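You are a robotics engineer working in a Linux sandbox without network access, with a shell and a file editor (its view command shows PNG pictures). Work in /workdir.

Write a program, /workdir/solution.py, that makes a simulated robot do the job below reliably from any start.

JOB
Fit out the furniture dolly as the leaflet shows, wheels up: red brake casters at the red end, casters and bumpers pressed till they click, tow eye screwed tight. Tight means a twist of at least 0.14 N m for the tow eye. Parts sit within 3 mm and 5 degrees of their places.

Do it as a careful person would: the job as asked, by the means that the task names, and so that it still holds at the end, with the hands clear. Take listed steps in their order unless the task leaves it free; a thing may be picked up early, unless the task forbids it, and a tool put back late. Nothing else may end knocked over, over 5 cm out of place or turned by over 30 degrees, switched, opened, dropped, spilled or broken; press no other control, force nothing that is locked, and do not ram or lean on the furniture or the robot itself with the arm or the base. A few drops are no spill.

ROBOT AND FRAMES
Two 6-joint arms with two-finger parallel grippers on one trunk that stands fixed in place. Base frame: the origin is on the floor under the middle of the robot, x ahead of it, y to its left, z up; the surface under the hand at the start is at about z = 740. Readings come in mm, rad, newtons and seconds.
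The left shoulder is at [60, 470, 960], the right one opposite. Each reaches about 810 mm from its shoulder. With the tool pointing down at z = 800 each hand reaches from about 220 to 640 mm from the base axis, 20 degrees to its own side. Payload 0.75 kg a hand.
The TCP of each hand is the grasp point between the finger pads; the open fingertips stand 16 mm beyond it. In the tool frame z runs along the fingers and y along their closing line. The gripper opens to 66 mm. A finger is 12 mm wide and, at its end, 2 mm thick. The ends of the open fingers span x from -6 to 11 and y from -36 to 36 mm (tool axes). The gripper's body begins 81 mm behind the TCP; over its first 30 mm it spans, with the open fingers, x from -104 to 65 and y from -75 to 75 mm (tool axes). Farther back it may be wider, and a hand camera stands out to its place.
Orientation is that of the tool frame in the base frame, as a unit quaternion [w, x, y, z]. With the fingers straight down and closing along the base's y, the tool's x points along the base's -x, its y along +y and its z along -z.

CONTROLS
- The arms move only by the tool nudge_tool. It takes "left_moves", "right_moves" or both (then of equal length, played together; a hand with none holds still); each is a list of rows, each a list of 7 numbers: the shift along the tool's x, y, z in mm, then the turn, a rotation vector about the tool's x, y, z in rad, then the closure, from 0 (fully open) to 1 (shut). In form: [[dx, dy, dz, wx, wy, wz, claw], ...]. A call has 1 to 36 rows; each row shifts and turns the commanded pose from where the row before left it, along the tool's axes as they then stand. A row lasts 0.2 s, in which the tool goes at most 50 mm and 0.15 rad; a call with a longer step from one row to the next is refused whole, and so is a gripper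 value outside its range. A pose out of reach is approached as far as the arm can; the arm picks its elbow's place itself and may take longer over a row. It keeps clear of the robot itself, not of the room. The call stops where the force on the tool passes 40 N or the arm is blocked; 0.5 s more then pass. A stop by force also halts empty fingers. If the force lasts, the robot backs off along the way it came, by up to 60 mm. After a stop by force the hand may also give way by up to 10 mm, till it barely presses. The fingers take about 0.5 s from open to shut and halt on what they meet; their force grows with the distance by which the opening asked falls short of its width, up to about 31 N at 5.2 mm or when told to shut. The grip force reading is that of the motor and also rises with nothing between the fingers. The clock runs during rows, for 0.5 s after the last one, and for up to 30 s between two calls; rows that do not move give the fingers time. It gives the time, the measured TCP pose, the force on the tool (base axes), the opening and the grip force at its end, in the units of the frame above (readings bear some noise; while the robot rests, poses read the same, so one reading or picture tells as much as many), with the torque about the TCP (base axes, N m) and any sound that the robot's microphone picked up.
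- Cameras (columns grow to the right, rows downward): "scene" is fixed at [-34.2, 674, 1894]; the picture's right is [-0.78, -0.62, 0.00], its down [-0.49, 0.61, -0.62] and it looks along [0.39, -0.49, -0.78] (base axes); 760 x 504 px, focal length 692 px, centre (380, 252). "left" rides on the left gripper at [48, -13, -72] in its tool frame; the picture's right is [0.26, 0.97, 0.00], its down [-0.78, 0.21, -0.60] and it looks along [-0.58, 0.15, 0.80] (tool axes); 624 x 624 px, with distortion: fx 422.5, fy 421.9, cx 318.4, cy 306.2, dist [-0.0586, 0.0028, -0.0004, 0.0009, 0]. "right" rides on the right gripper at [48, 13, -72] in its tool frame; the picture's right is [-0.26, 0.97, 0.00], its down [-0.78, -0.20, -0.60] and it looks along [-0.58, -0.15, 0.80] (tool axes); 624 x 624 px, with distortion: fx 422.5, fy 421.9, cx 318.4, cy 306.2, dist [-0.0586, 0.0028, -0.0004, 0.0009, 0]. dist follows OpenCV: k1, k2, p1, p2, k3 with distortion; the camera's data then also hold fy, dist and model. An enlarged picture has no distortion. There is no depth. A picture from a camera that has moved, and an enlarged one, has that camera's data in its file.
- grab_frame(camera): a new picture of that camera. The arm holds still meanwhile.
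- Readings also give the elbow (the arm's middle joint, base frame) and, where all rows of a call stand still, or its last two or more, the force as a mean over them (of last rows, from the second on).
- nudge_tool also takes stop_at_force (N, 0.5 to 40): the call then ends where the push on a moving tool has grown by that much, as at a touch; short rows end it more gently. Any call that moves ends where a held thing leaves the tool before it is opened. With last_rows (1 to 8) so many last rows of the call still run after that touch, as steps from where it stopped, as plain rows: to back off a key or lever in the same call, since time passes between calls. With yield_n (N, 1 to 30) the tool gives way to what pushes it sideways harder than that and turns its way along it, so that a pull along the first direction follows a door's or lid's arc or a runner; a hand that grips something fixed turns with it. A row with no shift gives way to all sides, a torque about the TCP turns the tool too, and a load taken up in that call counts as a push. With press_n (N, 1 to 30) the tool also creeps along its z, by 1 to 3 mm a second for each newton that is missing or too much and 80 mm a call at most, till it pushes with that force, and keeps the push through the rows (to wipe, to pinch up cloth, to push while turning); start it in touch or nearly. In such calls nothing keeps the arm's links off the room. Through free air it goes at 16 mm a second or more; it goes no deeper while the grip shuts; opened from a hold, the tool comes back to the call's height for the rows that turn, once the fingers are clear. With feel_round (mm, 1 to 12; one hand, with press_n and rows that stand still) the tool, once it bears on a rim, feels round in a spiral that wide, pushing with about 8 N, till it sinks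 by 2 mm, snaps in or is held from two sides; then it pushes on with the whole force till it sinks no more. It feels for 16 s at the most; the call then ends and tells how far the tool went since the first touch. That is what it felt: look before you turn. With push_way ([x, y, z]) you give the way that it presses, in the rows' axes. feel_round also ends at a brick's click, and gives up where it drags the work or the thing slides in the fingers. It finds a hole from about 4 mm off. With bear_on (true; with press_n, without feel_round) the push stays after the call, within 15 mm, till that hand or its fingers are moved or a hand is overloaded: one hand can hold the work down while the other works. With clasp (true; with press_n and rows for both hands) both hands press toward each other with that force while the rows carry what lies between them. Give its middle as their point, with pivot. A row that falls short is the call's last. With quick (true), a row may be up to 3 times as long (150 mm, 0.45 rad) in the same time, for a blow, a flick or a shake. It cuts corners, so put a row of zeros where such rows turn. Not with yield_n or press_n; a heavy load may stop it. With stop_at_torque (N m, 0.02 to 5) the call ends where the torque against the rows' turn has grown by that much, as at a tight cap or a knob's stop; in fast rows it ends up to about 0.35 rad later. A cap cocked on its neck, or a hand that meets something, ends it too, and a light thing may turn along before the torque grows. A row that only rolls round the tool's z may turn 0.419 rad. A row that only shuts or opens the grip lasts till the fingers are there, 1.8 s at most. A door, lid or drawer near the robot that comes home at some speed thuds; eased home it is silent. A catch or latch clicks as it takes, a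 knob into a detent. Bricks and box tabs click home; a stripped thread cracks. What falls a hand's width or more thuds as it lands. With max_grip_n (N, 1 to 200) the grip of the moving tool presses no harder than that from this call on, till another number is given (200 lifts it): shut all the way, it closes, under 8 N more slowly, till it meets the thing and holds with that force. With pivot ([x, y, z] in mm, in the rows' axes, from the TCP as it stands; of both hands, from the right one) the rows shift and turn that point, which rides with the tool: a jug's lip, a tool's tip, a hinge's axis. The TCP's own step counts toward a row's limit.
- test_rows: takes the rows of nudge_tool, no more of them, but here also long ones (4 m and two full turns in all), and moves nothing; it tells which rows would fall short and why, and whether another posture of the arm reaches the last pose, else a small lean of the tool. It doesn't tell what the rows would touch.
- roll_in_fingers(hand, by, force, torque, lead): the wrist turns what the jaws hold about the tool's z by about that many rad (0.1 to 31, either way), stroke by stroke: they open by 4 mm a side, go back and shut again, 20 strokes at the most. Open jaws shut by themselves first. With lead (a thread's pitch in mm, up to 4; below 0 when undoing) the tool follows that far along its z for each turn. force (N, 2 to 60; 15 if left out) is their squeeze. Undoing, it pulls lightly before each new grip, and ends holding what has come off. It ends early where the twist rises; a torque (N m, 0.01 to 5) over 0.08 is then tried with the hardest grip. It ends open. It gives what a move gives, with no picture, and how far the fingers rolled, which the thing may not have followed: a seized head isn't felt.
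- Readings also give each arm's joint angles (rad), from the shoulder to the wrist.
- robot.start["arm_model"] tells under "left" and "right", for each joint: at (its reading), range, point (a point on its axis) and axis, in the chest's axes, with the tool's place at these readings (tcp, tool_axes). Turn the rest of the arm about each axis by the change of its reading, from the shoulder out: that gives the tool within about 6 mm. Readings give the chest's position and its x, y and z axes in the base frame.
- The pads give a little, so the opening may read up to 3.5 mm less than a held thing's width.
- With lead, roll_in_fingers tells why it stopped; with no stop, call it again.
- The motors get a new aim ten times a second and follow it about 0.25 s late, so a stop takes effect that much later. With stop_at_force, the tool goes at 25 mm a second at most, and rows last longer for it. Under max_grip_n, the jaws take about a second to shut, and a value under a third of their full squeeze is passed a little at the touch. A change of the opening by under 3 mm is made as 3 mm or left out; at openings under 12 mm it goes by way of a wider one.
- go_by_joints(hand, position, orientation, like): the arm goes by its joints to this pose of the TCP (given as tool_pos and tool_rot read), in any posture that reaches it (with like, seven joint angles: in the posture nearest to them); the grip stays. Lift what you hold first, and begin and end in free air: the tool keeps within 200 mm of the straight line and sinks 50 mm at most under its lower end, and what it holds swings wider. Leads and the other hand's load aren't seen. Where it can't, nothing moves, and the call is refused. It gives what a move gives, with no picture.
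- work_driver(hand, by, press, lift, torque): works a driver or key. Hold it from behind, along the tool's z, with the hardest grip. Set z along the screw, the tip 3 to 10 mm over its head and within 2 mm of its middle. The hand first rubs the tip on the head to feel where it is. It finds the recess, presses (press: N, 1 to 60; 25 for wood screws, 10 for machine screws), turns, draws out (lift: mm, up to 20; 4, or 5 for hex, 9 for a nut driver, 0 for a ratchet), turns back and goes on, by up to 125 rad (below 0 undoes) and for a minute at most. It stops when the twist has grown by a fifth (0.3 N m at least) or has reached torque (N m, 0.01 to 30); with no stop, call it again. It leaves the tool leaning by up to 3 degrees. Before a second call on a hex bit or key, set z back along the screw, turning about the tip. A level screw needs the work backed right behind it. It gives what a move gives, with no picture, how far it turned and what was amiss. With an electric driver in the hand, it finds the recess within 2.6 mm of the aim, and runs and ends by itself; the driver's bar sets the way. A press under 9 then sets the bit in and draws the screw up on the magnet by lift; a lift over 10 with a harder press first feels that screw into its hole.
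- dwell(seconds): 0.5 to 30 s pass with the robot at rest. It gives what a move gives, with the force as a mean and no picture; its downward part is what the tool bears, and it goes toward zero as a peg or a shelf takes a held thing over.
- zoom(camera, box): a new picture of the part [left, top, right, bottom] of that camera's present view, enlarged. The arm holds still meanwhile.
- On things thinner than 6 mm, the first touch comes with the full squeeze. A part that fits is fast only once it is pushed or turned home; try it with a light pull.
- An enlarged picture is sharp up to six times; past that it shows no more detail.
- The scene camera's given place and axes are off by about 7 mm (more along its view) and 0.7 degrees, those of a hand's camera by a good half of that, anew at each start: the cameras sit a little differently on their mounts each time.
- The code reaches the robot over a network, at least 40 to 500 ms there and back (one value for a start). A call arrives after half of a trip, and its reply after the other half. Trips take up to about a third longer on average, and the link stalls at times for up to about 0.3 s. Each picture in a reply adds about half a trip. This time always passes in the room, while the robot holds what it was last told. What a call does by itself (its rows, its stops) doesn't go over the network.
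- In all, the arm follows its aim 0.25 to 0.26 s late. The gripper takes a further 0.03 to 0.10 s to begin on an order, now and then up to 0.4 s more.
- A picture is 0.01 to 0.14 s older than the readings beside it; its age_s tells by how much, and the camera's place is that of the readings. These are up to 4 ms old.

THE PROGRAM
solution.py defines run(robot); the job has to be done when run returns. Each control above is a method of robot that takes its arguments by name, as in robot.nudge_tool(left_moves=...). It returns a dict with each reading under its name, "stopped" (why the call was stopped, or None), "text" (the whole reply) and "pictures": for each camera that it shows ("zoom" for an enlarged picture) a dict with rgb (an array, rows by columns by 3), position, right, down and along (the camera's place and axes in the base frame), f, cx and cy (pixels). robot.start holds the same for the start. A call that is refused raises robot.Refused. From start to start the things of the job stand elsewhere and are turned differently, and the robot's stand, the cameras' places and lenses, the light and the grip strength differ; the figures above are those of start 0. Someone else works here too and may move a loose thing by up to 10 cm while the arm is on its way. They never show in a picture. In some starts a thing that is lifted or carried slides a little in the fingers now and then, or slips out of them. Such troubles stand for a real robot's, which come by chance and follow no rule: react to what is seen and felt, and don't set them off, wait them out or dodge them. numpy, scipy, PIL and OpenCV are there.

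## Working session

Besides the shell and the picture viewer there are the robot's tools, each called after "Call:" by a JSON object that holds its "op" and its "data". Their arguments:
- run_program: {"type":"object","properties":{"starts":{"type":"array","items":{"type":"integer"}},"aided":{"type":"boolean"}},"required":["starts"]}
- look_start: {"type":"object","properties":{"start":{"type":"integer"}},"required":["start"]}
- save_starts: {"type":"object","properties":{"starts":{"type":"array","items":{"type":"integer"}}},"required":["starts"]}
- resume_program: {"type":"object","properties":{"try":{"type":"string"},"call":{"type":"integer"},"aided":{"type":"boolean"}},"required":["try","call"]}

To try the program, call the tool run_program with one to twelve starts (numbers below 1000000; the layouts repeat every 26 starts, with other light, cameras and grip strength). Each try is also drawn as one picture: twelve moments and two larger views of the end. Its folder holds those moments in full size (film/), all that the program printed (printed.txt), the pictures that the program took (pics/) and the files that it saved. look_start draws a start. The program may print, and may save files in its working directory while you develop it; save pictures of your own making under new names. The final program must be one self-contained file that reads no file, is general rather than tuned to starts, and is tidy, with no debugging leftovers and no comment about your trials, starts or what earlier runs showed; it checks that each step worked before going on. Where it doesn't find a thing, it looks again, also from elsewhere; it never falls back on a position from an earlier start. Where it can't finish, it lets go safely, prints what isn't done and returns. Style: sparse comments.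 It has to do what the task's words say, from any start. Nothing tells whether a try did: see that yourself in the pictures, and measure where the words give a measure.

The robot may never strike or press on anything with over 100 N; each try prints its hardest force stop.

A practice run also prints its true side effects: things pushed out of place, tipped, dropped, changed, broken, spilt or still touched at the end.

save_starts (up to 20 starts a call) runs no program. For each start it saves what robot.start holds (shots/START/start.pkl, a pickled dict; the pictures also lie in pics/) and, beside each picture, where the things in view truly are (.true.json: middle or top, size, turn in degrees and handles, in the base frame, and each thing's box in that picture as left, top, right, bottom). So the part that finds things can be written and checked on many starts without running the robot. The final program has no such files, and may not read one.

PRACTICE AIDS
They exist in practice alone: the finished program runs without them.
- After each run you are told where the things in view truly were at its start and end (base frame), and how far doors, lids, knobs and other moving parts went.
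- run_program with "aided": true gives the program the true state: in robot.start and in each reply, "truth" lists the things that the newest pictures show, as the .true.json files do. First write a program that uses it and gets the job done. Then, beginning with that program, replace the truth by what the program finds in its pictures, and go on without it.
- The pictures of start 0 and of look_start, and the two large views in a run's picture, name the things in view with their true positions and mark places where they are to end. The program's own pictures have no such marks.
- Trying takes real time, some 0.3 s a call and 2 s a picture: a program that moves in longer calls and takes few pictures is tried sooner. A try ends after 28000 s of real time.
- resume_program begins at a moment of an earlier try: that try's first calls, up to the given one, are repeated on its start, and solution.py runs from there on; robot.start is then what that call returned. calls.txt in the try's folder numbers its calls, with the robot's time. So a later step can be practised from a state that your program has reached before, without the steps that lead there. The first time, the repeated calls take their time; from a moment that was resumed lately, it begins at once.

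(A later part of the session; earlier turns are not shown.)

```bash
cd /workdir; cat src/i_eyes.py; sed -n '/def peck/,/def approach/p' src/j_hands.py
```

```text
# ---------------------------------------------------------------- moving about and looking

WAIT = {hand: Pose((290, 440 * side, 960), downward(0)) for hand, side in SIDE.items()}
PARK = {hand: Pose((236, 618 * side, 1000), downward(40 * DEG * side)) for hand, side in SIDE.items()}
# Places of the left hand, with its yaw and tilt, from which the table is first looked over; the right one's mirror them.
SURVEY = [(420, 320, 1040, 0, -30), (540, 320, 1000, -90, -30), (460, 320, 1040, -120, -30), (500, 130, 900, -130, 0),
          (500, 80, 1000, -30, 15), (380, 120, 930, -20, 0), (400, 60, 960, 0, 15), (370, 0, 900, 50, 12), (340, 200, 1040, 90, -30)]
GOOD_SCORE = {"eye": 0.6, "plain caster": 0.52, "brake caster": 0.52, "caster block": 0.5, "tray": 0.5}


def good(kind, fit):
    return fit.score > GOOD_SCORE.get(kind, 0.6) and fit.count > 20


def weight_of(fit):
    return fit.count * fit.score ** 2


class Looker:
    """Takes the hands about over the table and keeps what is known of it up to date."""

    def __init__(self, robot):
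        self.body = Body(robot)
        self.arms, self.world = self.body.arms, World(self.body)
        self.loads = {}                    # for a hand that holds a part: the part and the grip
        self.last_seen = None              # where a part has just gone missing
        self.calibrated = dict.fromkeys(("scene", *HANDS), 0)

    def carried(self, hand):
        return self.loads[hand][0] if hand in self.loads else None

    def way_to(self, arm, goal):
        """Poses that lead up, across and down to a goal, clear of the table's things and the other hand."""
        points = np.concatenate(hand_points(OPENING))
        if arm.name in self.loads:
            thing, grip = self.loads[arm.name]
            points = np.concatenate([points, grip.tool.inv() @ part_points(thing.kind)])
        start, other = arm.tool, self.arms[OTHER[arm.name]].tool.p
        level = max(start.p[2], goal.p[2])
        ends = [Pose((*pose.p[:2], level), pose.R) for pose in (start, goal)]
        beside = [pose.moved(EY * SIDE[arm.name] * 100 * (norm(pose.p - other) < 300)) for pose in ends]
        if norm(goal.p - start.p) < 30 and norm(rotvec(start.R.T @ goal.R)) < 0.2:
            return [goal]
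        heights = widened(self.world.heights(self.carried(arm.name)), 21)
        path = [arm.tool_at(q) for q in arm.line(*map(arm.solve, beside))] + ends + beside
        cloud = np.concatenate([pose @ points for pose in path])
        rise = np.clip((heights[cells_of(cloud)] + 20 - cloud[:, 2]).max(), 0, 140)
        way = [start]
        for pose in [pose.moved(EZ * rise) for pose in (ends[0], *beside, ends[1])]:
            way += [pose] * bool(norm(gap(pose, way[-1]) * (1, 1, 1, 100, 100, 100)) > 6)
        return way[1:] + [goal]

    def travel(self, arm, goal, opening=None):
        if opening is not None:
            arm.claw = 1 - opening / OPENING
        self.body.follow({arm: self.way_to(arm, goal)})

    def send(self, places, hands=HANDS):
        routes = {self.arms[hand]: self.way_to(self.arms[hand], places[hand]) for hand in hands
                  if norm(self.arms[hand].tool.p - places[hand].p) > 40}
        if routes:
            self.body.follow(routes)

    def make_room_for(self, arm):
        other = self.arms[OTHER[arm.name]]
        if other.tool.p[1] * SIDE[other.name] < 400:
            self.send(WAIT, [other.name])

    def overlook(self, arm, point, distance=200, like=None):
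        """A picture of a point from above, by whichever attitude of the hand is easiest."""
        like, mount = arm.tool.R if like is None else like, arm.mount()
        sight = mount.p + distance * mount.R @ unit(vec(0, -0.16, 1))
        attitudes = [downward(yaw * DEG, tilt * DEG) for yaw in range(0, 360, 15) for tilt in (-30, -15, 0, 15, 30)]
        views = [Grip(Pose(-R @ sight, R), OPENING, norm(rotvec(R.T @ like)) / 2 + max((R @ unit(sight - mount.p))[2] + 0.85, 0) * 5)
                 for R in attitudes]
        cost = Relief(self.world.heights() + 18).cost(arm, [Pose(point)], views, lift=0)[0]
        if not np.isfinite(cost.min()):
            if distance > 400:
                raise Trouble("a place is out of sight")
            return self.overlook(arm, point, distance + 60, like)
        self.make_room_for(arm)
        self.travel(arm, Pose(point) @ views[cost.argmin()].tool, OPENING)
        return self.body.photo(arm.name)

    def nearer_arm(self, point):
        return min(self.arms.values(), key=lambda arm: norm(point - arm.shoulder))

    def surroundings(self, picture, without=None):
        """What may hide or back a thing in a picture: the things on the table and those in the hands."""
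        held = {thing: (SHAPES[thing.kind], (picture.tool if hand == picture.camera else self.arms[hand].tool) @ grip.tool.inv())
                for hand, (thing, grip) in self.loads.items()}
        things = [(thing, held.get(thing) or (SHAPES[thing.kind], thing.pose)) for thing in self.world.things if thing is not without]
        return [shape for _, shape in things if picture.camera == "scene" or norm(shape[1].p - picture.pose.p) < 450]

    def see_frame(self, picture, shift=4.0, tilt=1.0):
        """Learn from the frame in a picture; tells whether it is seen."""
        body, others = self.body, self.surroundings(picture)
        frame, doubt = body.frame, np.sqrt(np.diag(body.cov)[Body.SLOTS["frame"]])
        cov = about(spread(shift, tilt), frame.p - picture.pose.p) + spread((doubt[0], doubt[1], 0), 0, doubt[2] / DEG)
        distance = (picture.pose.p[2] - TABLE - RAIL_TOP) * 1.2
        radius = np.clip(picture.f[0] * (1.5 * (shift + doubt[0]) / distance + tilt * DEG), 20, 110)
        spins = (0, -1, 1) if tilt > 2 or doubt[2] > 1.5 * DEG else (0,)
        guesses = [frame.turned(turn(EZ * spin * max(doubt[2], 3 * DEG))) for spin in spins]
        fit = locate(picture, SHAPES["frame"], guesses, cov, radius, others, tries=1 + len(spins))
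        fit = refine(picture, SHAPES["frame"], fit.pose, cov, others, prior=frame, reaches=(4, 3, 2.5))
        if fit.score < 0.42 or fit.count < 45:
            return False
        noise = about(spread(0.5, 0.15), frame.p - picture.pose.p) if picture.camera != "scene" else spread(0.5, 0.15)
        for _ in range(2):
            state, cov, surprise = body.learn(picture, fit, lambda state: flat(*state[Body.SLOTS["frame"]]), noise)
            if surprise < 30:
                break
            body.doubt_frame(6, 2)
        body.accept(state, cov)
        body.aim(picture)
        return True

    def check_frame(self, picture, doubt=1.0):
        """The same from close by, where the hand's place beside the frame is what counts."""
        self.body.doubt_arm(self.arms[picture.camera], doubt)
        self.body.doubt_frame(doubt / 2, doubt / 5)
        return self.see_frame(picture) or self.see_frame(picture, 12, 2.5)

    def see(self, picture, thing, play, pose=None, cov=None):
        """The fit of a thing within `play` mm of where it is expected."""
        pose, others = pose or thing.pose, self.world.scene()[:1] + self.surroundings(picture, thing)
        spins = range(-20, 21, 5) if thing.kind == "eye" else (0,) if play < 10 or thing.kind == "bushing" else (0, -12, 12)
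        guesses = [pose.turned(turn(EZ * spin * DEG), pose @ LOOKS[thing.kind].patch) for spin in spins]
        if thing.kind == "eye":
            return find_eye(picture, guesses, play, others, cov)
        radius = np.clip(picture.f[0] * play / norm(pose.p - picture.pose.p), 12, 70)
        cov = spread((play / 2, play / 2, 2), 0.5 if thing.kind in FIXTURES else 2.5, 7) if cov is None else cov
        return locate(picture, SHAPES[thing.kind], guesses, cov, radius, others)

    def see_block(self, picture, block):
        """The fit of a block, also if it has been moved."""
        fit = self.see(picture, block, 14)
        if not good(block.kind, fit):
            evidence = Evidence(picture, self.world.scene(block))
            for found in evidence.search(block.kind, lambda points: np.linalg.norm(points - block.pose.p, axis=-1) < 160, 2):
                fit = found if quality(block.kind, found) > 0.7 and found.score > fit.score + 0.1 else fit
            if fit.pose.R[:, 0] @ block.pose.R[:, 0] < 0:
                fit.pose = fit.pose.turned(turn(EZ * math.pi))
        return fit

    def review(self, picture):
        """Refit the loose things that a hand's picture shows."""
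        for thing in self.world.loose(*FIXTURES) + self.world.loose(*PARTS):
            in_view = picture.has_in_view(thing.middle, 35) and norm(thing.middle - picture.pose.p) < 340
            if in_view and thing not in map(self.carried, HANDS):
                fit = self.see_block(picture, thing) if thing.kind in FIXTURES[:2] else self.see(picture, thing, 14)
                if good(thing.kind, fit):
                    self.world.settle(thing, fit.pose)

    def confirm(self, picture, thing):
        """Make sure of where a part lies. One that is not there, nor close by, counts as missing from now on."""
        world = self.world
        best = max((self.see(picture, thing, 18, pose) for pose in look_alikes(thing.kind, thing.pose)), key=weight_of)
        # A part on its side looks much alike in several poses, so all of them are tried.
        if not good(thing.kind, best) or tilt_of(thing.pose.R) > 30 * DEG and best.score < 0.85:
            world.things.remove(thing)
            for find in world.finds(picture, [thing.kind]):
                close = norm(find.fit.pose.p - thing.pose.p) < (60 if good(thing.kind, best) else 200)
                if close and find.quality > 0.5 and find.fit.score > best.score + 0.03:
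                    best = find.fit
            if not good(thing.kind, best):
                world.refuted.append((thing.kind, thing.pose.p))
                self.last_seen = thing.middle
                raise Trouble(f"the {thing.kind} is not where it was")
            world.things.append(thing)
        world.settle(thing, best.pose)

    def belief(self, find, views):
        """How sure a find is once the sharpest pictures of its place are asked, and the pose that they bear out best."""
        views = sorted((view for view in views if view is find.evidence.picture or view.has_in_view(find.middle, 15)),
                       key=lambda view: norm(find.middle - view.pose.p) / view.f[0])[:6]
        for view in views:
            if view not in find.checks:
                find.checks[view] = [self.see(view, Thing(find.kind, pose), 9) for pose in look_alikes(find.kind, find.fit.pose)]
        fits = max(zip(*map(find.checks.get, views)), key=lambda fits: sum(map(weight_of, fits)))
        agreeing = [fit for fit in fits if norm(Thing(find.kind, fit.pose).middle - find.middle) < 9 + 5 * (find.kind in FIXTURES)]
        scores = [min(fit.score / FULL_SCORE.get(find.kind, 1), 1) * (1 if fit in agreeing else 0.6) for fit in fits]
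        support = np.mean((sorted(scores, reverse=True) + [0.6] * 3)[:4])
        return 0.35 * min(find.quality, 1) + 0.65 * support, max(agreeing, key=weight_of, default=find.fit).pose

    def take_in(self, pool, views, bar):
        """Accept finds, the surest first; what one explains no longer counts for another."""
        world = self.world
        while True:
            pool[:] = [find for find in pool if find.quality > 0.3 and world.has_room_for(find)]
            belief, pose, find = max(((*self.belief(find, views), find) for find in pool), key=lambda it: it[0], default=(0, 0, 0))
            if belief < bar:
                return
            pool.remove(find)
            world.things.append(Thing(find.kind, pose))
            world.settle(world.things[-1], pose)
            for evidence in {other.evidence for other in pool}:
                evidence.explain(find.kind, pose)
            for other in pool:
                if norm(other.middle - find.middle) < 150:
                    other.fit.merit, other.checks = min(other.fit.merit, other.evidence.match(other.kind, other.fit.pose, 1.5)[0]), {}

    def gather(self, pictures, views, pool, *stages):
        """Find missing things in pictures, some kinds after others, and check them in the views; doubtful finds stay in the pool."""
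        for kinds, picture in itertools.product(stages, pictures):
            pool += self.world.finds(picture, kinds)
            self.take_in(pool, views, 0.74)

    def scene_views(self):
        """The scene camera's whole picture, then enlarged ones of the table's right, middle and left."""
        self.send(PARK)
        pictures = [self.body.photo("scene")]
        for ys in ((-480, -140), (-170, 170), (140, 480)):
            pixels = pictures[0].project(np.array(list(itertools.product((250, 730), ys, (TABLE, TABLE + 60)))))
            low, high = np.maximum(pixels.min(0), 0), np.minimum(pixels.max(0), pictures[0].size)
            if (high - low).min() > 30:
                pictures.append(self.body.photo("scene", (*low, *high)))
        return pictures

    def find_frame(self, pictures):
        """Find the frame in the pictures and calibrate the arms and cameras by it; tells whether it is found."""
        body, best = self.body, Fit(Pose())
        for picture in pictures:
            if best.merit < 2 * FULL_MERIT["frame"] or not good("frame", best):
                best = max([best, *Evidence(picture, []).search("frame", self.world.inside, 2)], key=lambda fit: fit.rank)
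        if quality("frame", best) < 0.55:
            return False
        body.reset_frame(best.pose, 25, 2)
        shown = {picture: picture.has_in_view(best.pose @ part_points("frame")).mean() for picture in pictures}
        for picture in sorted(pictures, key=lambda picture: (picture.camera == "scene", -shown[picture])):
            if shown[picture] > 0.15:
                body.aim(picture)
                doubt = (10, 0.8) if picture.camera == "scene" else (10, 4) if self.calibrated[picture.camera] < 2 else (6, 2.5)
                self.calibrated[picture.camera] += self.see_frame(picture, *doubt)
        for picture in pictures:
            body.aim(picture)
        return True

    def find_anew(self):
        """Look for the frame and the blocks by the scene camera."""
        views = self.scene_views()
        self.find_frame(views)
        for block, view in itertools.product(self.world.of(*FIXTURES[:2]), views[1:]):
            if view.has_in_view(block.middle, 60):
                fit = self.see_block(view, block)
                self.world.settle(block, fit.pose if good(block.kind, fit) else block.pose)

    def look_over(self, points):
        for point in points:
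            with contextlib.suppress(Trouble):
                yield self.overlook(self.nearer_arm(point), point, 270)

    def search(self, kinds, views, pool):
        """Look for the missing parts of these kinds: where one was last, by the scene camera, at doubtful finds, everywhere."""
        world = self.world

        def rounds():
            yield from ([picture] for picture in self.look_over([self.last_seen] * (self.last_seen is not None)))
            if not any(view.camera == "scene" for view in views):
                yield self.scene_views()[1:]
            hints = []
            for find in sorted(pool, key=lambda find: -self.belief(find, views)[0]):
                hints += [find.middle] * all(norm(find.middle - hint) > 60 for hint in hints)
            side = np.mean([-1 if kind in CASTERS else 1 for kind in world.missing(kinds)])
            grid = [vec(x, y, TABLE) for y in (-300, -150, 0, 150, 300, 440, -440) for x in (360, 510, 660)]
            for picture in self.look_over(hints[:4] + sorted(grid, key=lambda point: abs(point[1] - 280 * side))):
                yield [picture]

        for pictures in rounds() if world.missing(kinds) else ():
            for picture in pictures:
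                self.review(picture)
            views += pictures
            self.gather(pictures, views, pool, *([kind for kind in stage if kind in kinds] for stage in (PLAIN, FAINT)))
            if not world.missing(kinds):
                break
        else:
            self.take_in(pool, views, 0.62)
        self.last_seen = None

    def survey(self):
        """Look the table over with all cameras, calibrate them and the arms by the frame, and find all the things."""
        body, world = self.body, self.world
        unsure = [hand for hand in HANDS if body.calibrate_mount(body.develop(hand, body.first_pictures[hand])).score < 0.4]
        pictures = self.scene_views()
        for (hand, side), (x, y, z, yaw, tilt) in itertools.product(SIDE.items(), SURVEY):
            self.make_room_for(self.arms[hand])
            self.travel(self.arms[hand], Pose((x, y * side, z), downward(yaw * side * DEG, tilt * DEG)))
            if hand in unsure and body.calibrate_mount(body.photo(hand)).score > 0.4:
                unsure.remove(hand)
            pictures.append(body.photo(hand))
        if not self.find_frame(pictures):
            raise Trouble("the frame is nowhere to be seen")
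        world.first_yaw = body.frame.yaw
        views, pool = [picture for picture in pictures[1:] if self.calibrated[picture.camera]], []
        self.gather(views, views, pool, FIXTURES[:1], FIXTURES[1:], PLAIN)
        world.map_table(views, 130)
        self.gather(views, views, pool, FAINT)
        world.leeway = np.inf
        self.search(PARTS, views, pool)
        world.map_table(views, 70)

    def check_load(self, arm, picture):
        """Fit the held part in the fingers; tells whether it has slid much."""
        thing, grip = self.loads[arm.name]
        if arm.opening < grip.width - 4.5:
            raise Trouble(f"the {thing.kind} has slipped")
        if grip.width == FACES:
            return False                   # held by its faces, the eye shows too little of itself
        shape, others = SHAPES[thing.kind], self.world.scene()[:1] + self.surroundings(picture, thing)
        expected, pinch, axes = picture.tool @ grip.tool.inv(), picture.tool @ PINCH, picture.tool.R
        backdrop = "table" if unit(pinch - picture.pose.p)[2] < -0.6 else None
        free = 20 if grip.swivels else 4 if thing.kind == "eye" else 1.2
        best, sure = Fit(expected), GOOD_SCORE.get(thing.kind, 0.6) + 0.12
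        for shift, pitch, pitches in ((1.5, 3, (0,)), (3, 5, (0, -7, 7)), (6, 12, range(-35, 36, 7))):
            cov = about(spread((shift, 0.6, shift), (free, pitch, free), axes=axes), expected.p - pinch)
            guesses = [expected.turned(turn(axes[:, 1] * angle * DEG), pinch) for angle in pitches]
            if thing.kind == "eye":
                fit = find_eye(picture, guesses, 1.5 * shift, others, cov)
            else:
                fit = locate(picture, shape, guesses, cov, 8 * shift, others, backdrop, tries=1 + len(pitches) // 3)
            # Between the pads a part can slide and swing, but not move across them.
            across = (fit.pose @ (expected.inv() @ pinch) - pinch) @ axes[:, 1]
            if abs(across) < 2.2 and fit.score > best.score + 0.05:
                best = fit
            if best.score > sure:
                break
        if best.score < sure - 0.35:
            return False
        self.loads[arm.name] = thing, grip.slid(best.pose.inv() @ picture.tool)
        change = gap(best.pose, expected)
        return norm(change[:3]) > 7 or norm(np.cross(change[3:], expected.R[:, 2])) > 10 * DEG
    def peck(self, arm, goal, rim, depth):
        """Come down on a hole's rim as rehearsed and feel on for some depth; gives the height."""
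        self.lower(arm, goal, rim - 1 - arm.stride, rise=RISE)
        return self.feel_down(arm, goal, rim - depth)

    def sight(self, arm, hole, doubt=0.3):
        """Look at the held part and its hole; tells whether the frame or block with the hole is seen."""
        picture = self.body.photo(arm.name)
        if hole.block:
            fit = self.see(picture, hole.block, 8)
            seen = fit.score > 0.35
            self.world.settle(hole.block, fit.pose if seen else hole.block.pose)
        else:
            seen = self.check_frame(picture, doubt)
        if self.check_load(arm, picture):
            raise Slid
        return seen

    def approach(self, arm, hole, height):
```

```bash
cd /workdir; grep -v "^ *[0-9]* *[0-9]* *\. " runs/020_start88/trace.txt | sed -n 1,60p | cut -c1-170; echo; awk '$1>=100 && $1<=131' runs/020_start88/trace.txt | cut -c1-150 | head -90
```

```text
   0    0  survey 
   0    0   scene_views 
   5    8   scene_views = 
  42   84   find_frame  = True
  42   84   scene_views 
  47  119   scene_views = 
 100  245  frame (372,-36,0|96/0) edges 178.5 337.5 missing ['bushing'] cpu 123
 100  245     bushing block(536,246,0|-100/0)
 100  245     caster block(528,-280,-2|94/0)
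 100  245     tray(487,-478,-13|-0/0)
 100  245     bumper(335,157,-0|-1/0)
 100  245     bushing(283,229,28|1/1)
 100  245     bushing(392,257,29|-0/0)
 100  245     bushing(335,244,28|-0/1)
 100  245     brake caster(563,-242,32|4/2)
 100  245     bumper(331,-253,-4|159/1)
 100  245     brake caster(571,-312,33|5/0)
 100  245     eye(590,236,34|80/2)
 100  245     plain caster(483,-248,34|5/1)
 100  245     plain caster(498,-384,15|-108/94)
 100  245  left [-0.3 -0.2  0.7  2.4 -2.8  1.5] [-0.6  2.1  1.4 -0.6 -0.   4.6] [-0.3  0.1  0.1]
 100  245  right [-0.2 -0.4  0.1 -0.8  0.8  2.1] [ 0.1 -1.1 -4.8 -0.8  3.2 15.4] [ 0.2 -0.   0.1]
 100  245  === fill bumper cpu 123
 100  245  cheapest seat[-152, 0] = (0.4 bumper(331,-253,-4|159/1))
 100  245  take bumper(331,-253,-4|159/1) True
 100  245   first  = (0.4 right grip-0 (0,0,-740|0/0))
 102  257   first  = (0.4 right grip-0 (0,0,-740|0/0))
 107  263   trim 2 [-0.6  2.5  0. ] -> [-0.2  0.6  0.9]
 108  265   grip [31.7]
 110  266  next right = (0.5 goal (387,-187,22|-84/0) None)
 110  266  press_home R (387,-187,22|-84/0) seat[-152, 0]
 110  266   enter R (387,-187,22|-84/0)
 110  266    approach R (387,-187,22|-84/0) 22.0
 112  272    !! Lost approach the place for a part is not where it was
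 113  275  scene_views 
 119  285  scene_views = 
 119  285  find_frame  = False
 119  285  empty_hands 
 121  289   lay_down R
 121  289    set_down R (329,-253,-3|159/0)
 124  297     trim 1 [3.6 6.5 1.1] -> [1.3 1.8 3.2]
 125  298     lower to 3.8 f0: rad 2.9 tan -0.7 h 2.9 0.3deg F [-6.1 -4.9  2. ] open 31.7
 126  300     lower to -0.1 f0: rad 1.8 tan -0.5 h -0.6 0.2deg F [1.9 0.4 5.5] open 31.7
 127  301     lower to -3.6 f0: rad 1.9 tan -0.5 h -1.0 0.2deg F [-1.8 -2.2 12.2] open 31.7
 131  307  === fill bumper cpu 127
 131  307  cheapest seat[-152, 0] = (0.4 bumper(329,-253,-3|159/0))
 131  307  take bumper(329,-253,-3|159/0) True
 131  307   first  = (0.4 right grip-0 (0,0,-740|0/0))
 133  309   first  = (0.4 right grip-0 (0,0,-740|0/0))
 140  318   trim 4 [-1.4  0.1  0.8] -> [-0.3 -0.4  1.5]
 141  319   grip [31.7]
 143  320  next right = (0.5 goal (387,-187,22|-84/0) None)
 143  320  press_home R (387,-187,22|-84/0) seat[-152, 0]
 143  320   enter R (387,-187,22|-84/0)
 143  320    approach R (387,-187,22|-84/0) 22.0
 145  327    !! Lost approach the place for a part is not where it was
 146  329  scene_views 
 152  340  scene_views = 
 152  340  find_frame  = False
 152  340  empty_hands 

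 100  245  frame (372,-36,0|96/0) edges 178.5 337.5 missing ['bushing'] cpu 123
 100  245     bushing block(536,246,0|-100/0)
 100  245     caster block(528,-280,-2|94/0)
 100  245     tray(487,-478,-13|-0/0)
 100  245     bumper(335,157,-0|-1/0)
 100  245     bushing(283,229,28|1/1)
 100  245     bushing(392,257,29|-0/0)
 100  245     bushing(335,244,28|-0/1)
 100  245     brake caster(563,-242,32|4/2)
 100  245     bumper(331,-253,-4|159/1)
 100  245     brake caster(571,-312,33|5/0)
 100  245     eye(590,236,34|80/2)
 100  245     plain caster(483,-248,34|5/1)
 100  245     plain caster(498,-384,15|-108/94)
 100  245  left [-0.3 -0.2  0.7  2.4 -2.8  1.5] [-0.6  2.1  1.4 -0.6 -0.   4.6] [-0.3  0.1  0.1]
 100  245  right [-0.2 -0.4  0.1 -0.8  0.8  2.1] [ 0.1 -1.1 -4.8 -0.8  3.2 15.4] [ 0.2 -0.   0.1]
 100  245  === fill bumper cpu 123
 100  245  cheapest seat[-152, 0] = (0.4 bumper(331,-253,-4|159/1))
 100  245  take bumper(331,-253,-4|159/1) True
 100  245   first  = (0.4 right grip-0 (0,0,-740|0/0))
 102  257   . bumper 0.91/233 moved [-2.   0.9 -0.2] 0deg true[0, 1, 4]/0
 102  257   . bumper 0.91/233 moved [-0.  0. -0.] 0deg true[0, 1, 4]/0
 102  257   . bumper 0.98/131 moved [ 0.   0.  -0.2] 0deg true[0, 1, 4]/0
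 102  257   first  = (0.4 right grip-0 (0,0,-740|0/0))
 104  260   . bumper 0.83/422 moved [ 0.1 -0.5  0.4] 1deg true[0, 2, 3]/0
 107  263   trim 2 [-0.6  2.5  0. ] -> [-0.2  0.6  0.9]
 108  265   grip [31.7]
 110  266   . bumper 0.59/295 moved [ 1.7  2.8 -0.8] 2deg true[0, 1, 5]/0
 110  266   . bumper 0.59/297 moved [ 1.7  2.8 -0.8] 2deg true[0, 1, 5]/0
 110  266   . bumper 0.59/293 moved [-1.4 -5.4 -3.2] 33deg true[0, 1, 5]/0
 110  266  next right = (0.5 goal (387,-187,22|-84/0) None)
 110  266  press_home R (387,-187,22|-84/0) seat[-152, 0]
 110  266   enter R (387,-187,22|-84/0)
 110  266    approach R (387,-187,22|-84/0) 22.0
 112  272     . frame 0.32/99 moved [-2.  -2.5 -0.1] 2deg true[164, 22, 0]/0
 112  272     . frame 0.35/107 moved [-2.1 -4.5 -3.8] 3deg true[164, 23, 4]/0
 112  272     . bumper 0.59/296 moved [-0.   0.1 -0. ] 0deg true[2, 3, 4]/1
 112  272     . bumper 0.59/295 moved [-0.   0.1 -0. ] 0deg true[2, 3, 4]/1
 112  272     . bumper 0.60/297 moved [ 8.7  1.  -4.1] 35deg true[2, 3, 4]/1
 112  272    !! Lost approach the place for a part is not where it was
 113  275  scene_views 
 119  285  scene_views = 
 119  285  find_frame  = False
 119  285  empty_hands 
 121  289   lay_down R
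 121  289    set_down R (329,-253,-3|159/0)
 123  295     . bumper 0.59/296 moved [-0.  0.  0.] 0deg true[0, 1, 5]/3
 123  295     . bumper 0.59/297 moved [-0.  0.  0.] 0deg true[0, 1, 5]/3
 123  295     . bumper 0.59/296 moved [-3.1 -8.3 -3.9] 35deg true[0, 1, 5]/3
 124  297     trim 1 [3.6 6.5 1.1] -> [1.3 1.8 3.2]
 125  298     lower to 3.8 f0: rad 2.9 tan -0.7 h 2.9 0.3deg F [-6.1 -4.9  2. ] open 31.7
 126  300     lower to -0.1 f0: rad 1.8 tan -0.5 h -0.6 0.2deg F [1.9 0.4 5.5] open 31.7
 127  301     lower to -3.6 f0: rad 1.9 tan -0.5 h -1.0 0.2deg F [-1.8 -2.2 12.2] open 31.7
 131  307  === fill bumper cpu 127
 131  307  cheapest seat[-152, 0] = (0.4 bumper(329,-253,-3|159/0))
 131  307  take bumper(329,-253,-3|159/0) True
 131  307   first  = (0.4 right grip-0 (0,0,-740|0/0))
```

```bash
cd /workdir; awk '$1<=42' runs/020_start88/trace.txt | grep -n "frame" | cut -c1-150 | head -60; cat src/f_search.py
```

```text
4:  42   84    . frame 0.36/341 moved [  2.9 -11.8   2.9] 2deg true[168, 14, -3]/0
5:  42   84    . frame 0.61/527 moved [-0.   3.  -8.1] 5deg true[171, 0, 8]/0
6:  42   84    . frame 0.37/176 moved [-18.6   3.6  12.9] 3deg true[180, 18, -13]/0
7:  42   84    . frame 0.42/290 moved [2.6 3.3 2.4] 1deg true[159, 18, -2]/0
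8:  42   84    . frame 0.40/267 moved [ 4.  -1.8 -3.2] 2deg true[158, 23, 3]/0
9:  42   84    . frame 0.23/125 moved [1.  7.6 9.1] 2deg true[161, 14, -9]/0
10:  42   84    . frame 0.49/266 moved [-4.1  8.2  0.3] 3deg true[165, 13, 0]/0
11:  42   84    . frame 0.46/355 moved [ 0.  -1.5  1.6] 1deg true[160, 19, -2]/0
12:  42   84    . frame 0.82/447 moved [ 0.9 -0.5  1.1] 0deg true[159, 18, -1]/0
13:  42   84    . frame 0.55/235 moved [0.3 1.5 4.9] 1deg true[160, 16, -5]/0
14:  42   84    . frame 0.67/291 moved [ 0.9  0.2 -0.7] 0deg true[160, 19, 1]/0
15:  42   84    . frame 0.71/262 moved [-0.4 -0.6 -1. ] 0deg true[161, 19, 1]/0
16:  42   84    . frame 0.74/186 moved [ 0.9 -3.2  2.5] 0deg true[160, 22, -3]/0
17:  42   84    . frame 0.89/277 moved [ 0.3  2.6 -3.3] 1deg true[161, 18, 3]/0
18:  42   84    . frame 0.04/9 moved [  8.4 -30.3 -15.7] 4deg true[154, 49, 16]/0
19:  42   84   find_frame  = True


# ---------------------------------------------------------------- finding things in a picture

def resting(kind, down):
    """The pose in which a thing rests on a level with this direction of its own pointing down."""
    R = swing(unit(down), -EZ) if unit(down)[2] < 0.999 else turn(EX * math.pi)
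    corners = np.concatenate([solid.corners for solid in SHAPES[kind]]) @ R.T
    return Pose(-EZ * corners[:, 2].min(), R)


class Looks:
    """How a kind of thing is sought: the colour and size of its telling patch, and the ways it may rest."""

    def __init__(self, kind, paint, patch, size, period, step, downs):
        self.paint, self.patch, self.size = PAINT_INDEX[paint], vec(*patch), size
        self.stances = [resting(kind, down) for down in downs]
        self.period, self.step = period * DEG, step * DEG
        self.corners = np.concatenate([solid.corners for solid in SHAPES[kind]])

    def yaws(self, stance):
        period = self.period if abs(stance.R[2, 2]) > 0.99 else 2 * math.pi
        return np.arange(0, period - 1e-6, self.step)


CASTERS = ("brake caster", "plain caster")
CASTER_DOWNS = [-EZ, (0, 1, 0.045), (0, -1, 0.045)]
LOOKS = {"frame": Looks("frame", "wood", (0, 0, RAIL_TOP), 260, 360, 6, [-EZ]),
         "bushing block": Looks("bushing block", "block", (0, 0, BLOCK_TOP), 110, 360, 10, [-EZ]),
         "caster block": Looks("caster block", "block", (0, 0, BLOCK_TOP), 110, 180, 10, [-EZ]),
         "tray": Looks("tray", "tray", (0, 0, 28), 100, 180, 15, [-EZ]),
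         "brake caster": Looks("brake caster", "red", AXLE, 36, 360, 20, CASTER_DOWNS),
         "plain caster": Looks("plain caster", "steel", (9, 0, 30), 40, 360, 15, CASTER_DOWNS),
         "bumper": Looks("bumper", "black", (0, 0, 13), 40, 180, 15, [-EZ, EZ, EX, EY]),
         "bushing": Looks("bushing", "white", (0, 0, 5), 22, 20, 20, [-EZ, (1, 0, -0.2), EZ]),
         "eye": Looks("eye", "steel", (0, 0, 15), 30, 180, 15, [(0, 1, 0.17)])}
TONE_SPREAD = np.array([{"table": (0.2, 0.03, 0.03), "red": (0.25, 0.17, 0.05), "yellow": (0.15, 0.07, 0.13),
                         "hole": (0.45, 0.1, 0.12), "bore": (0.55, 0.04, 0.04), "void": (0.5, 0.07, 0.05),
                         "steel": (0.6, 0.08, 0.07), "brass": (0.3, 0.1, 0.1), "hub": (0.3, 0.04, 0.035),
                         "grey": (0.17, 0.022, 0.022), "tray": (0.3, 0.025, 0.025)}.get(name, (0.19, 0.04, 0.04)) for name in PAINT])


def look_alikes(kind, pose):
    """A pose, and the other in which the thing has much the same outline."""
    if kind in CASTERS and tilt_of(pose.R) > 60 * DEG:
        return [pose, pose @ Pose().turned(turn(unit(AXLE - 10 * EZ) * math.pi), AXLE)]
    flips = {"bushing block": [Pose(R=turn(EZ * math.pi))], "bumper": [Pose(EZ * 25.8, turn(EY * math.pi))]}
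    return [pose] + [pose @ flip for flip in flips.get(kind, ())]


def tones(rgb):
    light = rgb.mean(-1, keepdims=True) + 10
    return np.concatenate([np.log(light / 150), -np.diff(rgb, axis=-1) / light], -1)


def pixel_grid(low, high, step):
    return np.stack(np.meshgrid(np.arange(low[0], high[0], step), np.arange(low[1], high[1], step)), -1)


def gleam(picture, pose, play):
    """Shift the eye by up to `play` mm to where the picture shows its lights and darks best; gives the match and the pose."""
    def detail(image):
        return np.clip(cv2.GaussianBlur(image, (0, 0), 0.7) - cv2.GaussianBlur(image, (0, 0), 3), -0.25, 0.25).astype(np.float32)

    centre = pose @ LOOKS["eye"].patch
    scale = picture.f[0] / max(norm(centre - picture.pose.p), 60)
    outline, step = picture.project(pose @ LOOKS["eye"].corners), max(scale, 0.8)
    low, high, reach = outline.min(0) - 3 * step, outline.max(0) + 4 * step, math.ceil(play * scale / step)
    wide = pixel_grid(low - reach * step, high + reach * step, step)
    rays = unit(picture.rays(wide[reach:-reach, reach:-reach])) @ picture.pose.R.T
    depth, _, normal = cast([(SHAPES["eye"], pose)], picture.pose.p, rays.reshape(-1, 3))
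    body = np.isfinite(depth).reshape(rays.shape[:2])
    model = body * np.interp(rebound(rays, normal.reshape(rays.shape)), (-0.2, 0.8), (-0.4, 0.4))
    seen = detail(np.log(picture.colours(wide, 0.7 if step < 2 else 1.2)[..., 2] + 30)) * picture.shows(wide)
    near = ndimage.binary_dilation(body, iterations=2).astype(np.float32)
    match = cv2.matchTemplate(seen, detail(model) * near, cv2.TM_CCORR)
    match /= np.sqrt(np.abs(cv2.matchTemplate(seen * seen + 4e-4, near, cv2.TM_CCORR)) * np.sum(detail(model) ** 2 * near) + 1e-6)
    shift = (np.array(np.unravel_index(match.argmax(), match.shape)[::-1]) - reach) * step
    return match.max(), pose.moved(picture.on_level(picture.project(centre) + shift, centre[2]) - centre)


def find_eye(picture, guesses, play, others, cov=None):
    """The best fit of the eye near any of the guessed poses, by its gleam and its edges."""
    match, pose = max((gleam(picture, guess, play) for guess in guesses), key=lambda find: find[0])
    fit = refine(picture, SHAPES["eye"], pose, spread((1.2, 1.2, 1), 2, 5) if cov is None else cov, others, reaches=(5, 4, 3, 2.5))
    return Fit(fit.pose, fit.information, match + fit.score / 3, fit.count / max(fit.score, 0.1))


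class Evidence:
    """A picture set against the things already known; what they leave unexplained speaks for a new one."""
    STEP = 2

    def __init__(self, picture, known, even=True):
        self.picture, self.known = picture, known
        self.pixels = pixel_grid((0, 0), picture.size, self.STEP)
        rays = unit(picture.rays(self.pixels)) @ picture.pose.R.T
        depth, paint, normal = (a.reshape(rays.shape[:2] + a.shape[1:]) for a in cast(known, picture.pose.p, rays.reshape(-1, 3)))
        self.usable = picture.shows(self.pixels, 1) & (rays[..., 2] < -0.1)
        self.bare = np.isinf(depth) & self.usable
        self.depth = ndimage.maximum_filter(depth, 3)
        rgb, ground = picture.colours(self.pixels), picture.on_level(self.pixels, TABLE)
        plain = self.bare & (np.ptp(rgb, axis=2) < 0.15 * rgb.mean(2)) & (rgb.mean(2) > 70)
        plain &= (np.abs(ground[..., 0] - 480) < 170) & (np.abs(ground[..., 1]) < 400)
        self.light = np.median(rgb[plain], 0) / 140 if plain.sum() > 500 else np.ones(3)
        self.tones = tones(rgb / self.light)
        if even:
            table = self.bare & (np.abs(self.tones[..., 1:]).max(2) < 0.07) & (np.abs(self.tones[..., 0] + 0.15) < 0.45)
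            weight, level = (ndimage.gaussian_filter(a.astype(np.float32), 18) for a in (table, table * self.tones[..., 0]))
            self.tones[..., 0] -= level / (weight + 0.05)
        self.unexplained = np.minimum(self.misfit(paint, normal), 5.5)
        for shift in ((2, 0), (-2, 0), (0, 2), (0, -2)):
            near = self.misfit(np.roll(paint, shift, (0, 1)), np.roll(normal, shift, (0, 1)))
            self.unexplained = np.minimum(self.unexplained, near + 1)

    def misfit(self, paint, normal, at=np.s_[:]):
        """Negative log likelihood of the picture's tones for a paint; shade is likelier than glare."""
        width = TONE_SPREAD[paint]
        miss = (self.tones[at] - tones(np.minimum(shaded(paint, normal), 250 / self.light))) / width
        miss[..., 0] *= np.where((miss[..., 0] > 0) & (paint == PAINT_INDEX["table"]), 1.7, 1)
        return np.sum(miss * miss, -1) / 2 + np.where(paint == PAINT_INDEX["steel"], 2.0, 0.5 * (paint != PAINT_INDEX["table"]))

    def gain(self, paint, normal, at=np.s_[:]):
        return np.clip((self.unexplained[at] - np.minimum(self.misfit(paint, normal, at), 6.2)) / 3, -1, 1) * self.usable[at]

    def explain(self, kind, pose):
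        self.usable &= ~outline_mask(self.picture, [(SHAPES[kind], pose)], 1)[::self.STEP, ::self.STEP]

    def seeds(self, looks, inside, count):
        """Pixels where a patch of the telling colour is, within the area asked for."""
        points = self.picture.on_level(self.pixels, TABLE + 25)
        allowed = inside(points) & self.usable
        if not allowed.any():
            return []
        scale = self.picture.f[0] / np.median(np.linalg.norm(points[allowed] - self.picture.pose.p, axis=1))
        size = max(3, int(looks.size * scale / self.STEP))
        gain = np.maximum(self.gain(looks.paint, EZ), 0)
        if looks.paint in SHINY:           # steel takes any tone: all that stands out from the bare table may be it
            gain = np.clip(self.unexplained / 4 - 0.25, 0, 1) * self.usable * (0.35 + 0.65 * ndimage.binary_erosion(self.bare, iterations=3))
        patch = ndimage.gaussian_filter(gain, size / 3.5) * allowed
        familiar, usable = (ndimage.uniform_filter(a.astype(np.float32), size + int(110 * scale / self.STEP))
                            for a in ((self.unexplained < 4) & self.usable, self.usable))
        patch *= np.clip(familiar / (usable + 0.01) * 3 - 0.5, 0, 1) if looks.size < 200 else 1
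        peaks = np.flatnonzero((patch == ndimage.maximum_filter(patch, size)) & (patch > 0.12))
        return self.pixels.reshape(-1, 2)[peaks[np.argsort(-patch.flat[peaks])][:count]]

    def match(self, kind, pose, play):
        """Shift a thing by up to `play` mm to where its colours explain the most; gives the merit and the pose."""
        picture, looks = self.picture, LOOKS[kind]
        outline = picture.project(pose @ looks.corners)
        low, high = outline.min(0), outline.max(0)
        step = max(math.sqrt(np.prod(high - low)) / (36 if kind == "frame" else 20), 1)
        pixels = pixel_grid(low - 2 * step, high + 2.5 * step, step)
        depth, paint, normal = cast([(SHAPES[kind], pose)], picture.pose.p, unit(picture.rays(pixels.reshape(-1, 2))) @ picture.pose.R.T)
        body = np.isfinite(depth).reshape(pixels.shape[:2])
        rim = (ndimage.binary_dilation(body, iterations=2) & ~body).ravel()
        body, pixels = body.ravel(), pixels.reshape(-1, 2)
        anchor = pose @ looks.patch
        scale = picture.f[0] / norm(anchor - picture.pose.p)
        if body.sum() < 20:
            return -1.0, pose

        def cells(chosen, shifts):
            at = np.rint((pixels[chosen] + shifts[:, None]) / self.STEP).astype(int)
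            return np.clip(at[..., 1], 0, self.bare.shape[0] - 1), np.clip(at[..., 0], 0, self.bare.shape[1] - 1)

        shift = np.zeros(2)
        for reach in (play * scale, play * scale / 3.5):
            shifts = shift + pixel_grid((-3, -3), (4, 4), 1).reshape(-1, 2) * reach / 3
            at = cells(body, shifts)
            merit = (self.gain(paint[body], normal[body], at) * (self.depth[at] > depth[body] - 8)).sum(1)
            merit -= np.maximum(self.gain(looks.paint, EZ, cells(rim, shifts)), 0).sum(1)
            shift = shifts[merit.argmax()]
        area = (step / scale) ** 2
        return merit.max() * area, pose.moved(picture.on_level(picture.project(anchor) + shift, anchor[2]) - anchor)

    def trace(self, kind, pose, play):
        """The same by a thing's edges, for a grey one whose place is known."""
        picture, anchor = self.picture, pose @ LOOKS[kind].patch
        sight = anchor - picture.pose.p
        for score, R in slide(picture, SHAPES[kind], pose, play * picture.f[0] / norm(sight), self.known, points=70):
            return score, pose.moved(picture.on_level(picture.project(picture.pose.p + R @ sight), anchor[2]) - anchor)
        return -1.0, pose

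    def best_of(self, kind, guesses, play):
        """The pose among the guesses that both colours and edges bear out best."""
        if kind == "eye":
            fits = [find_eye(self.picture, guesses, play, self.known)]
        else:
            place = self.trace if kind == "plain caster" and play < 10 else self.match
            ranked, fits = sorted((place(kind, guess, play) for guess in guesses), key=lambda match: -match[0]), []
            for k, (merit, pose) in enumerate(ranked):
                alike = sum(np.allclose(pose.R[2], other.R[2], atol=0.1) for _, other in ranked[:k])
                if merit > max(0.75 * ranked[0][0], 0) and alike < 2 + (k < 3):
                    fits.append(refine(self.picture, SHAPES[kind], pose, spread((8, 8, 1.5), 1, 10), self.known))
        for fit in fits:
            fit.merit = self.match(kind, fit.pose, 1.5)[0]
            fit.rank = math.sqrt(max(fit.merit, 0)) * fit.score ** 2
        return max(fits, key=lambda fit: fit.rank, default=Fit(guesses[0]))

    def search(self, kind, inside, count, holes=(), level=lambda point: TABLE):
        """Fits of a kind of thing: upright in the given holes, and resting wherever its colour shows."""
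        picture, looks = self.picture, LOOKS[kind]
        fits = [self.best_of(kind, [Pose(hole, turn(EZ * yaw)) for yaw in looks.yaws(Pose())], 5)
                for hole in holes if picture.shows(picture.project(hole), 12)]
        for seed in self.seeds(looks, inside, count):
            for support in {TABLE, float(level(picture.on_level(seed, TABLE + RAIL_TOP + 12)))}:
                guesses = []
                for stance in looks.stances[kind in CASTERS and support > TABLE:]:
                    spot = picture.on_level(seed, support + (stance @ looks.patch)[2])
                    guesses += [Pose(spot, turn(EZ * yaw) @ stance.R) @ Pose(-looks.patch) for yaw in looks.yaws(stance)]
                fit = self.best_of(kind, guesses, 0.25 * looks.size + 15)
                fits += [fit] * bool(abs(level(fit.pose.p) - support) < 20)
        return [fit for fit in fits if fit.rank > 0 and inside(fit.pose.p)]
```

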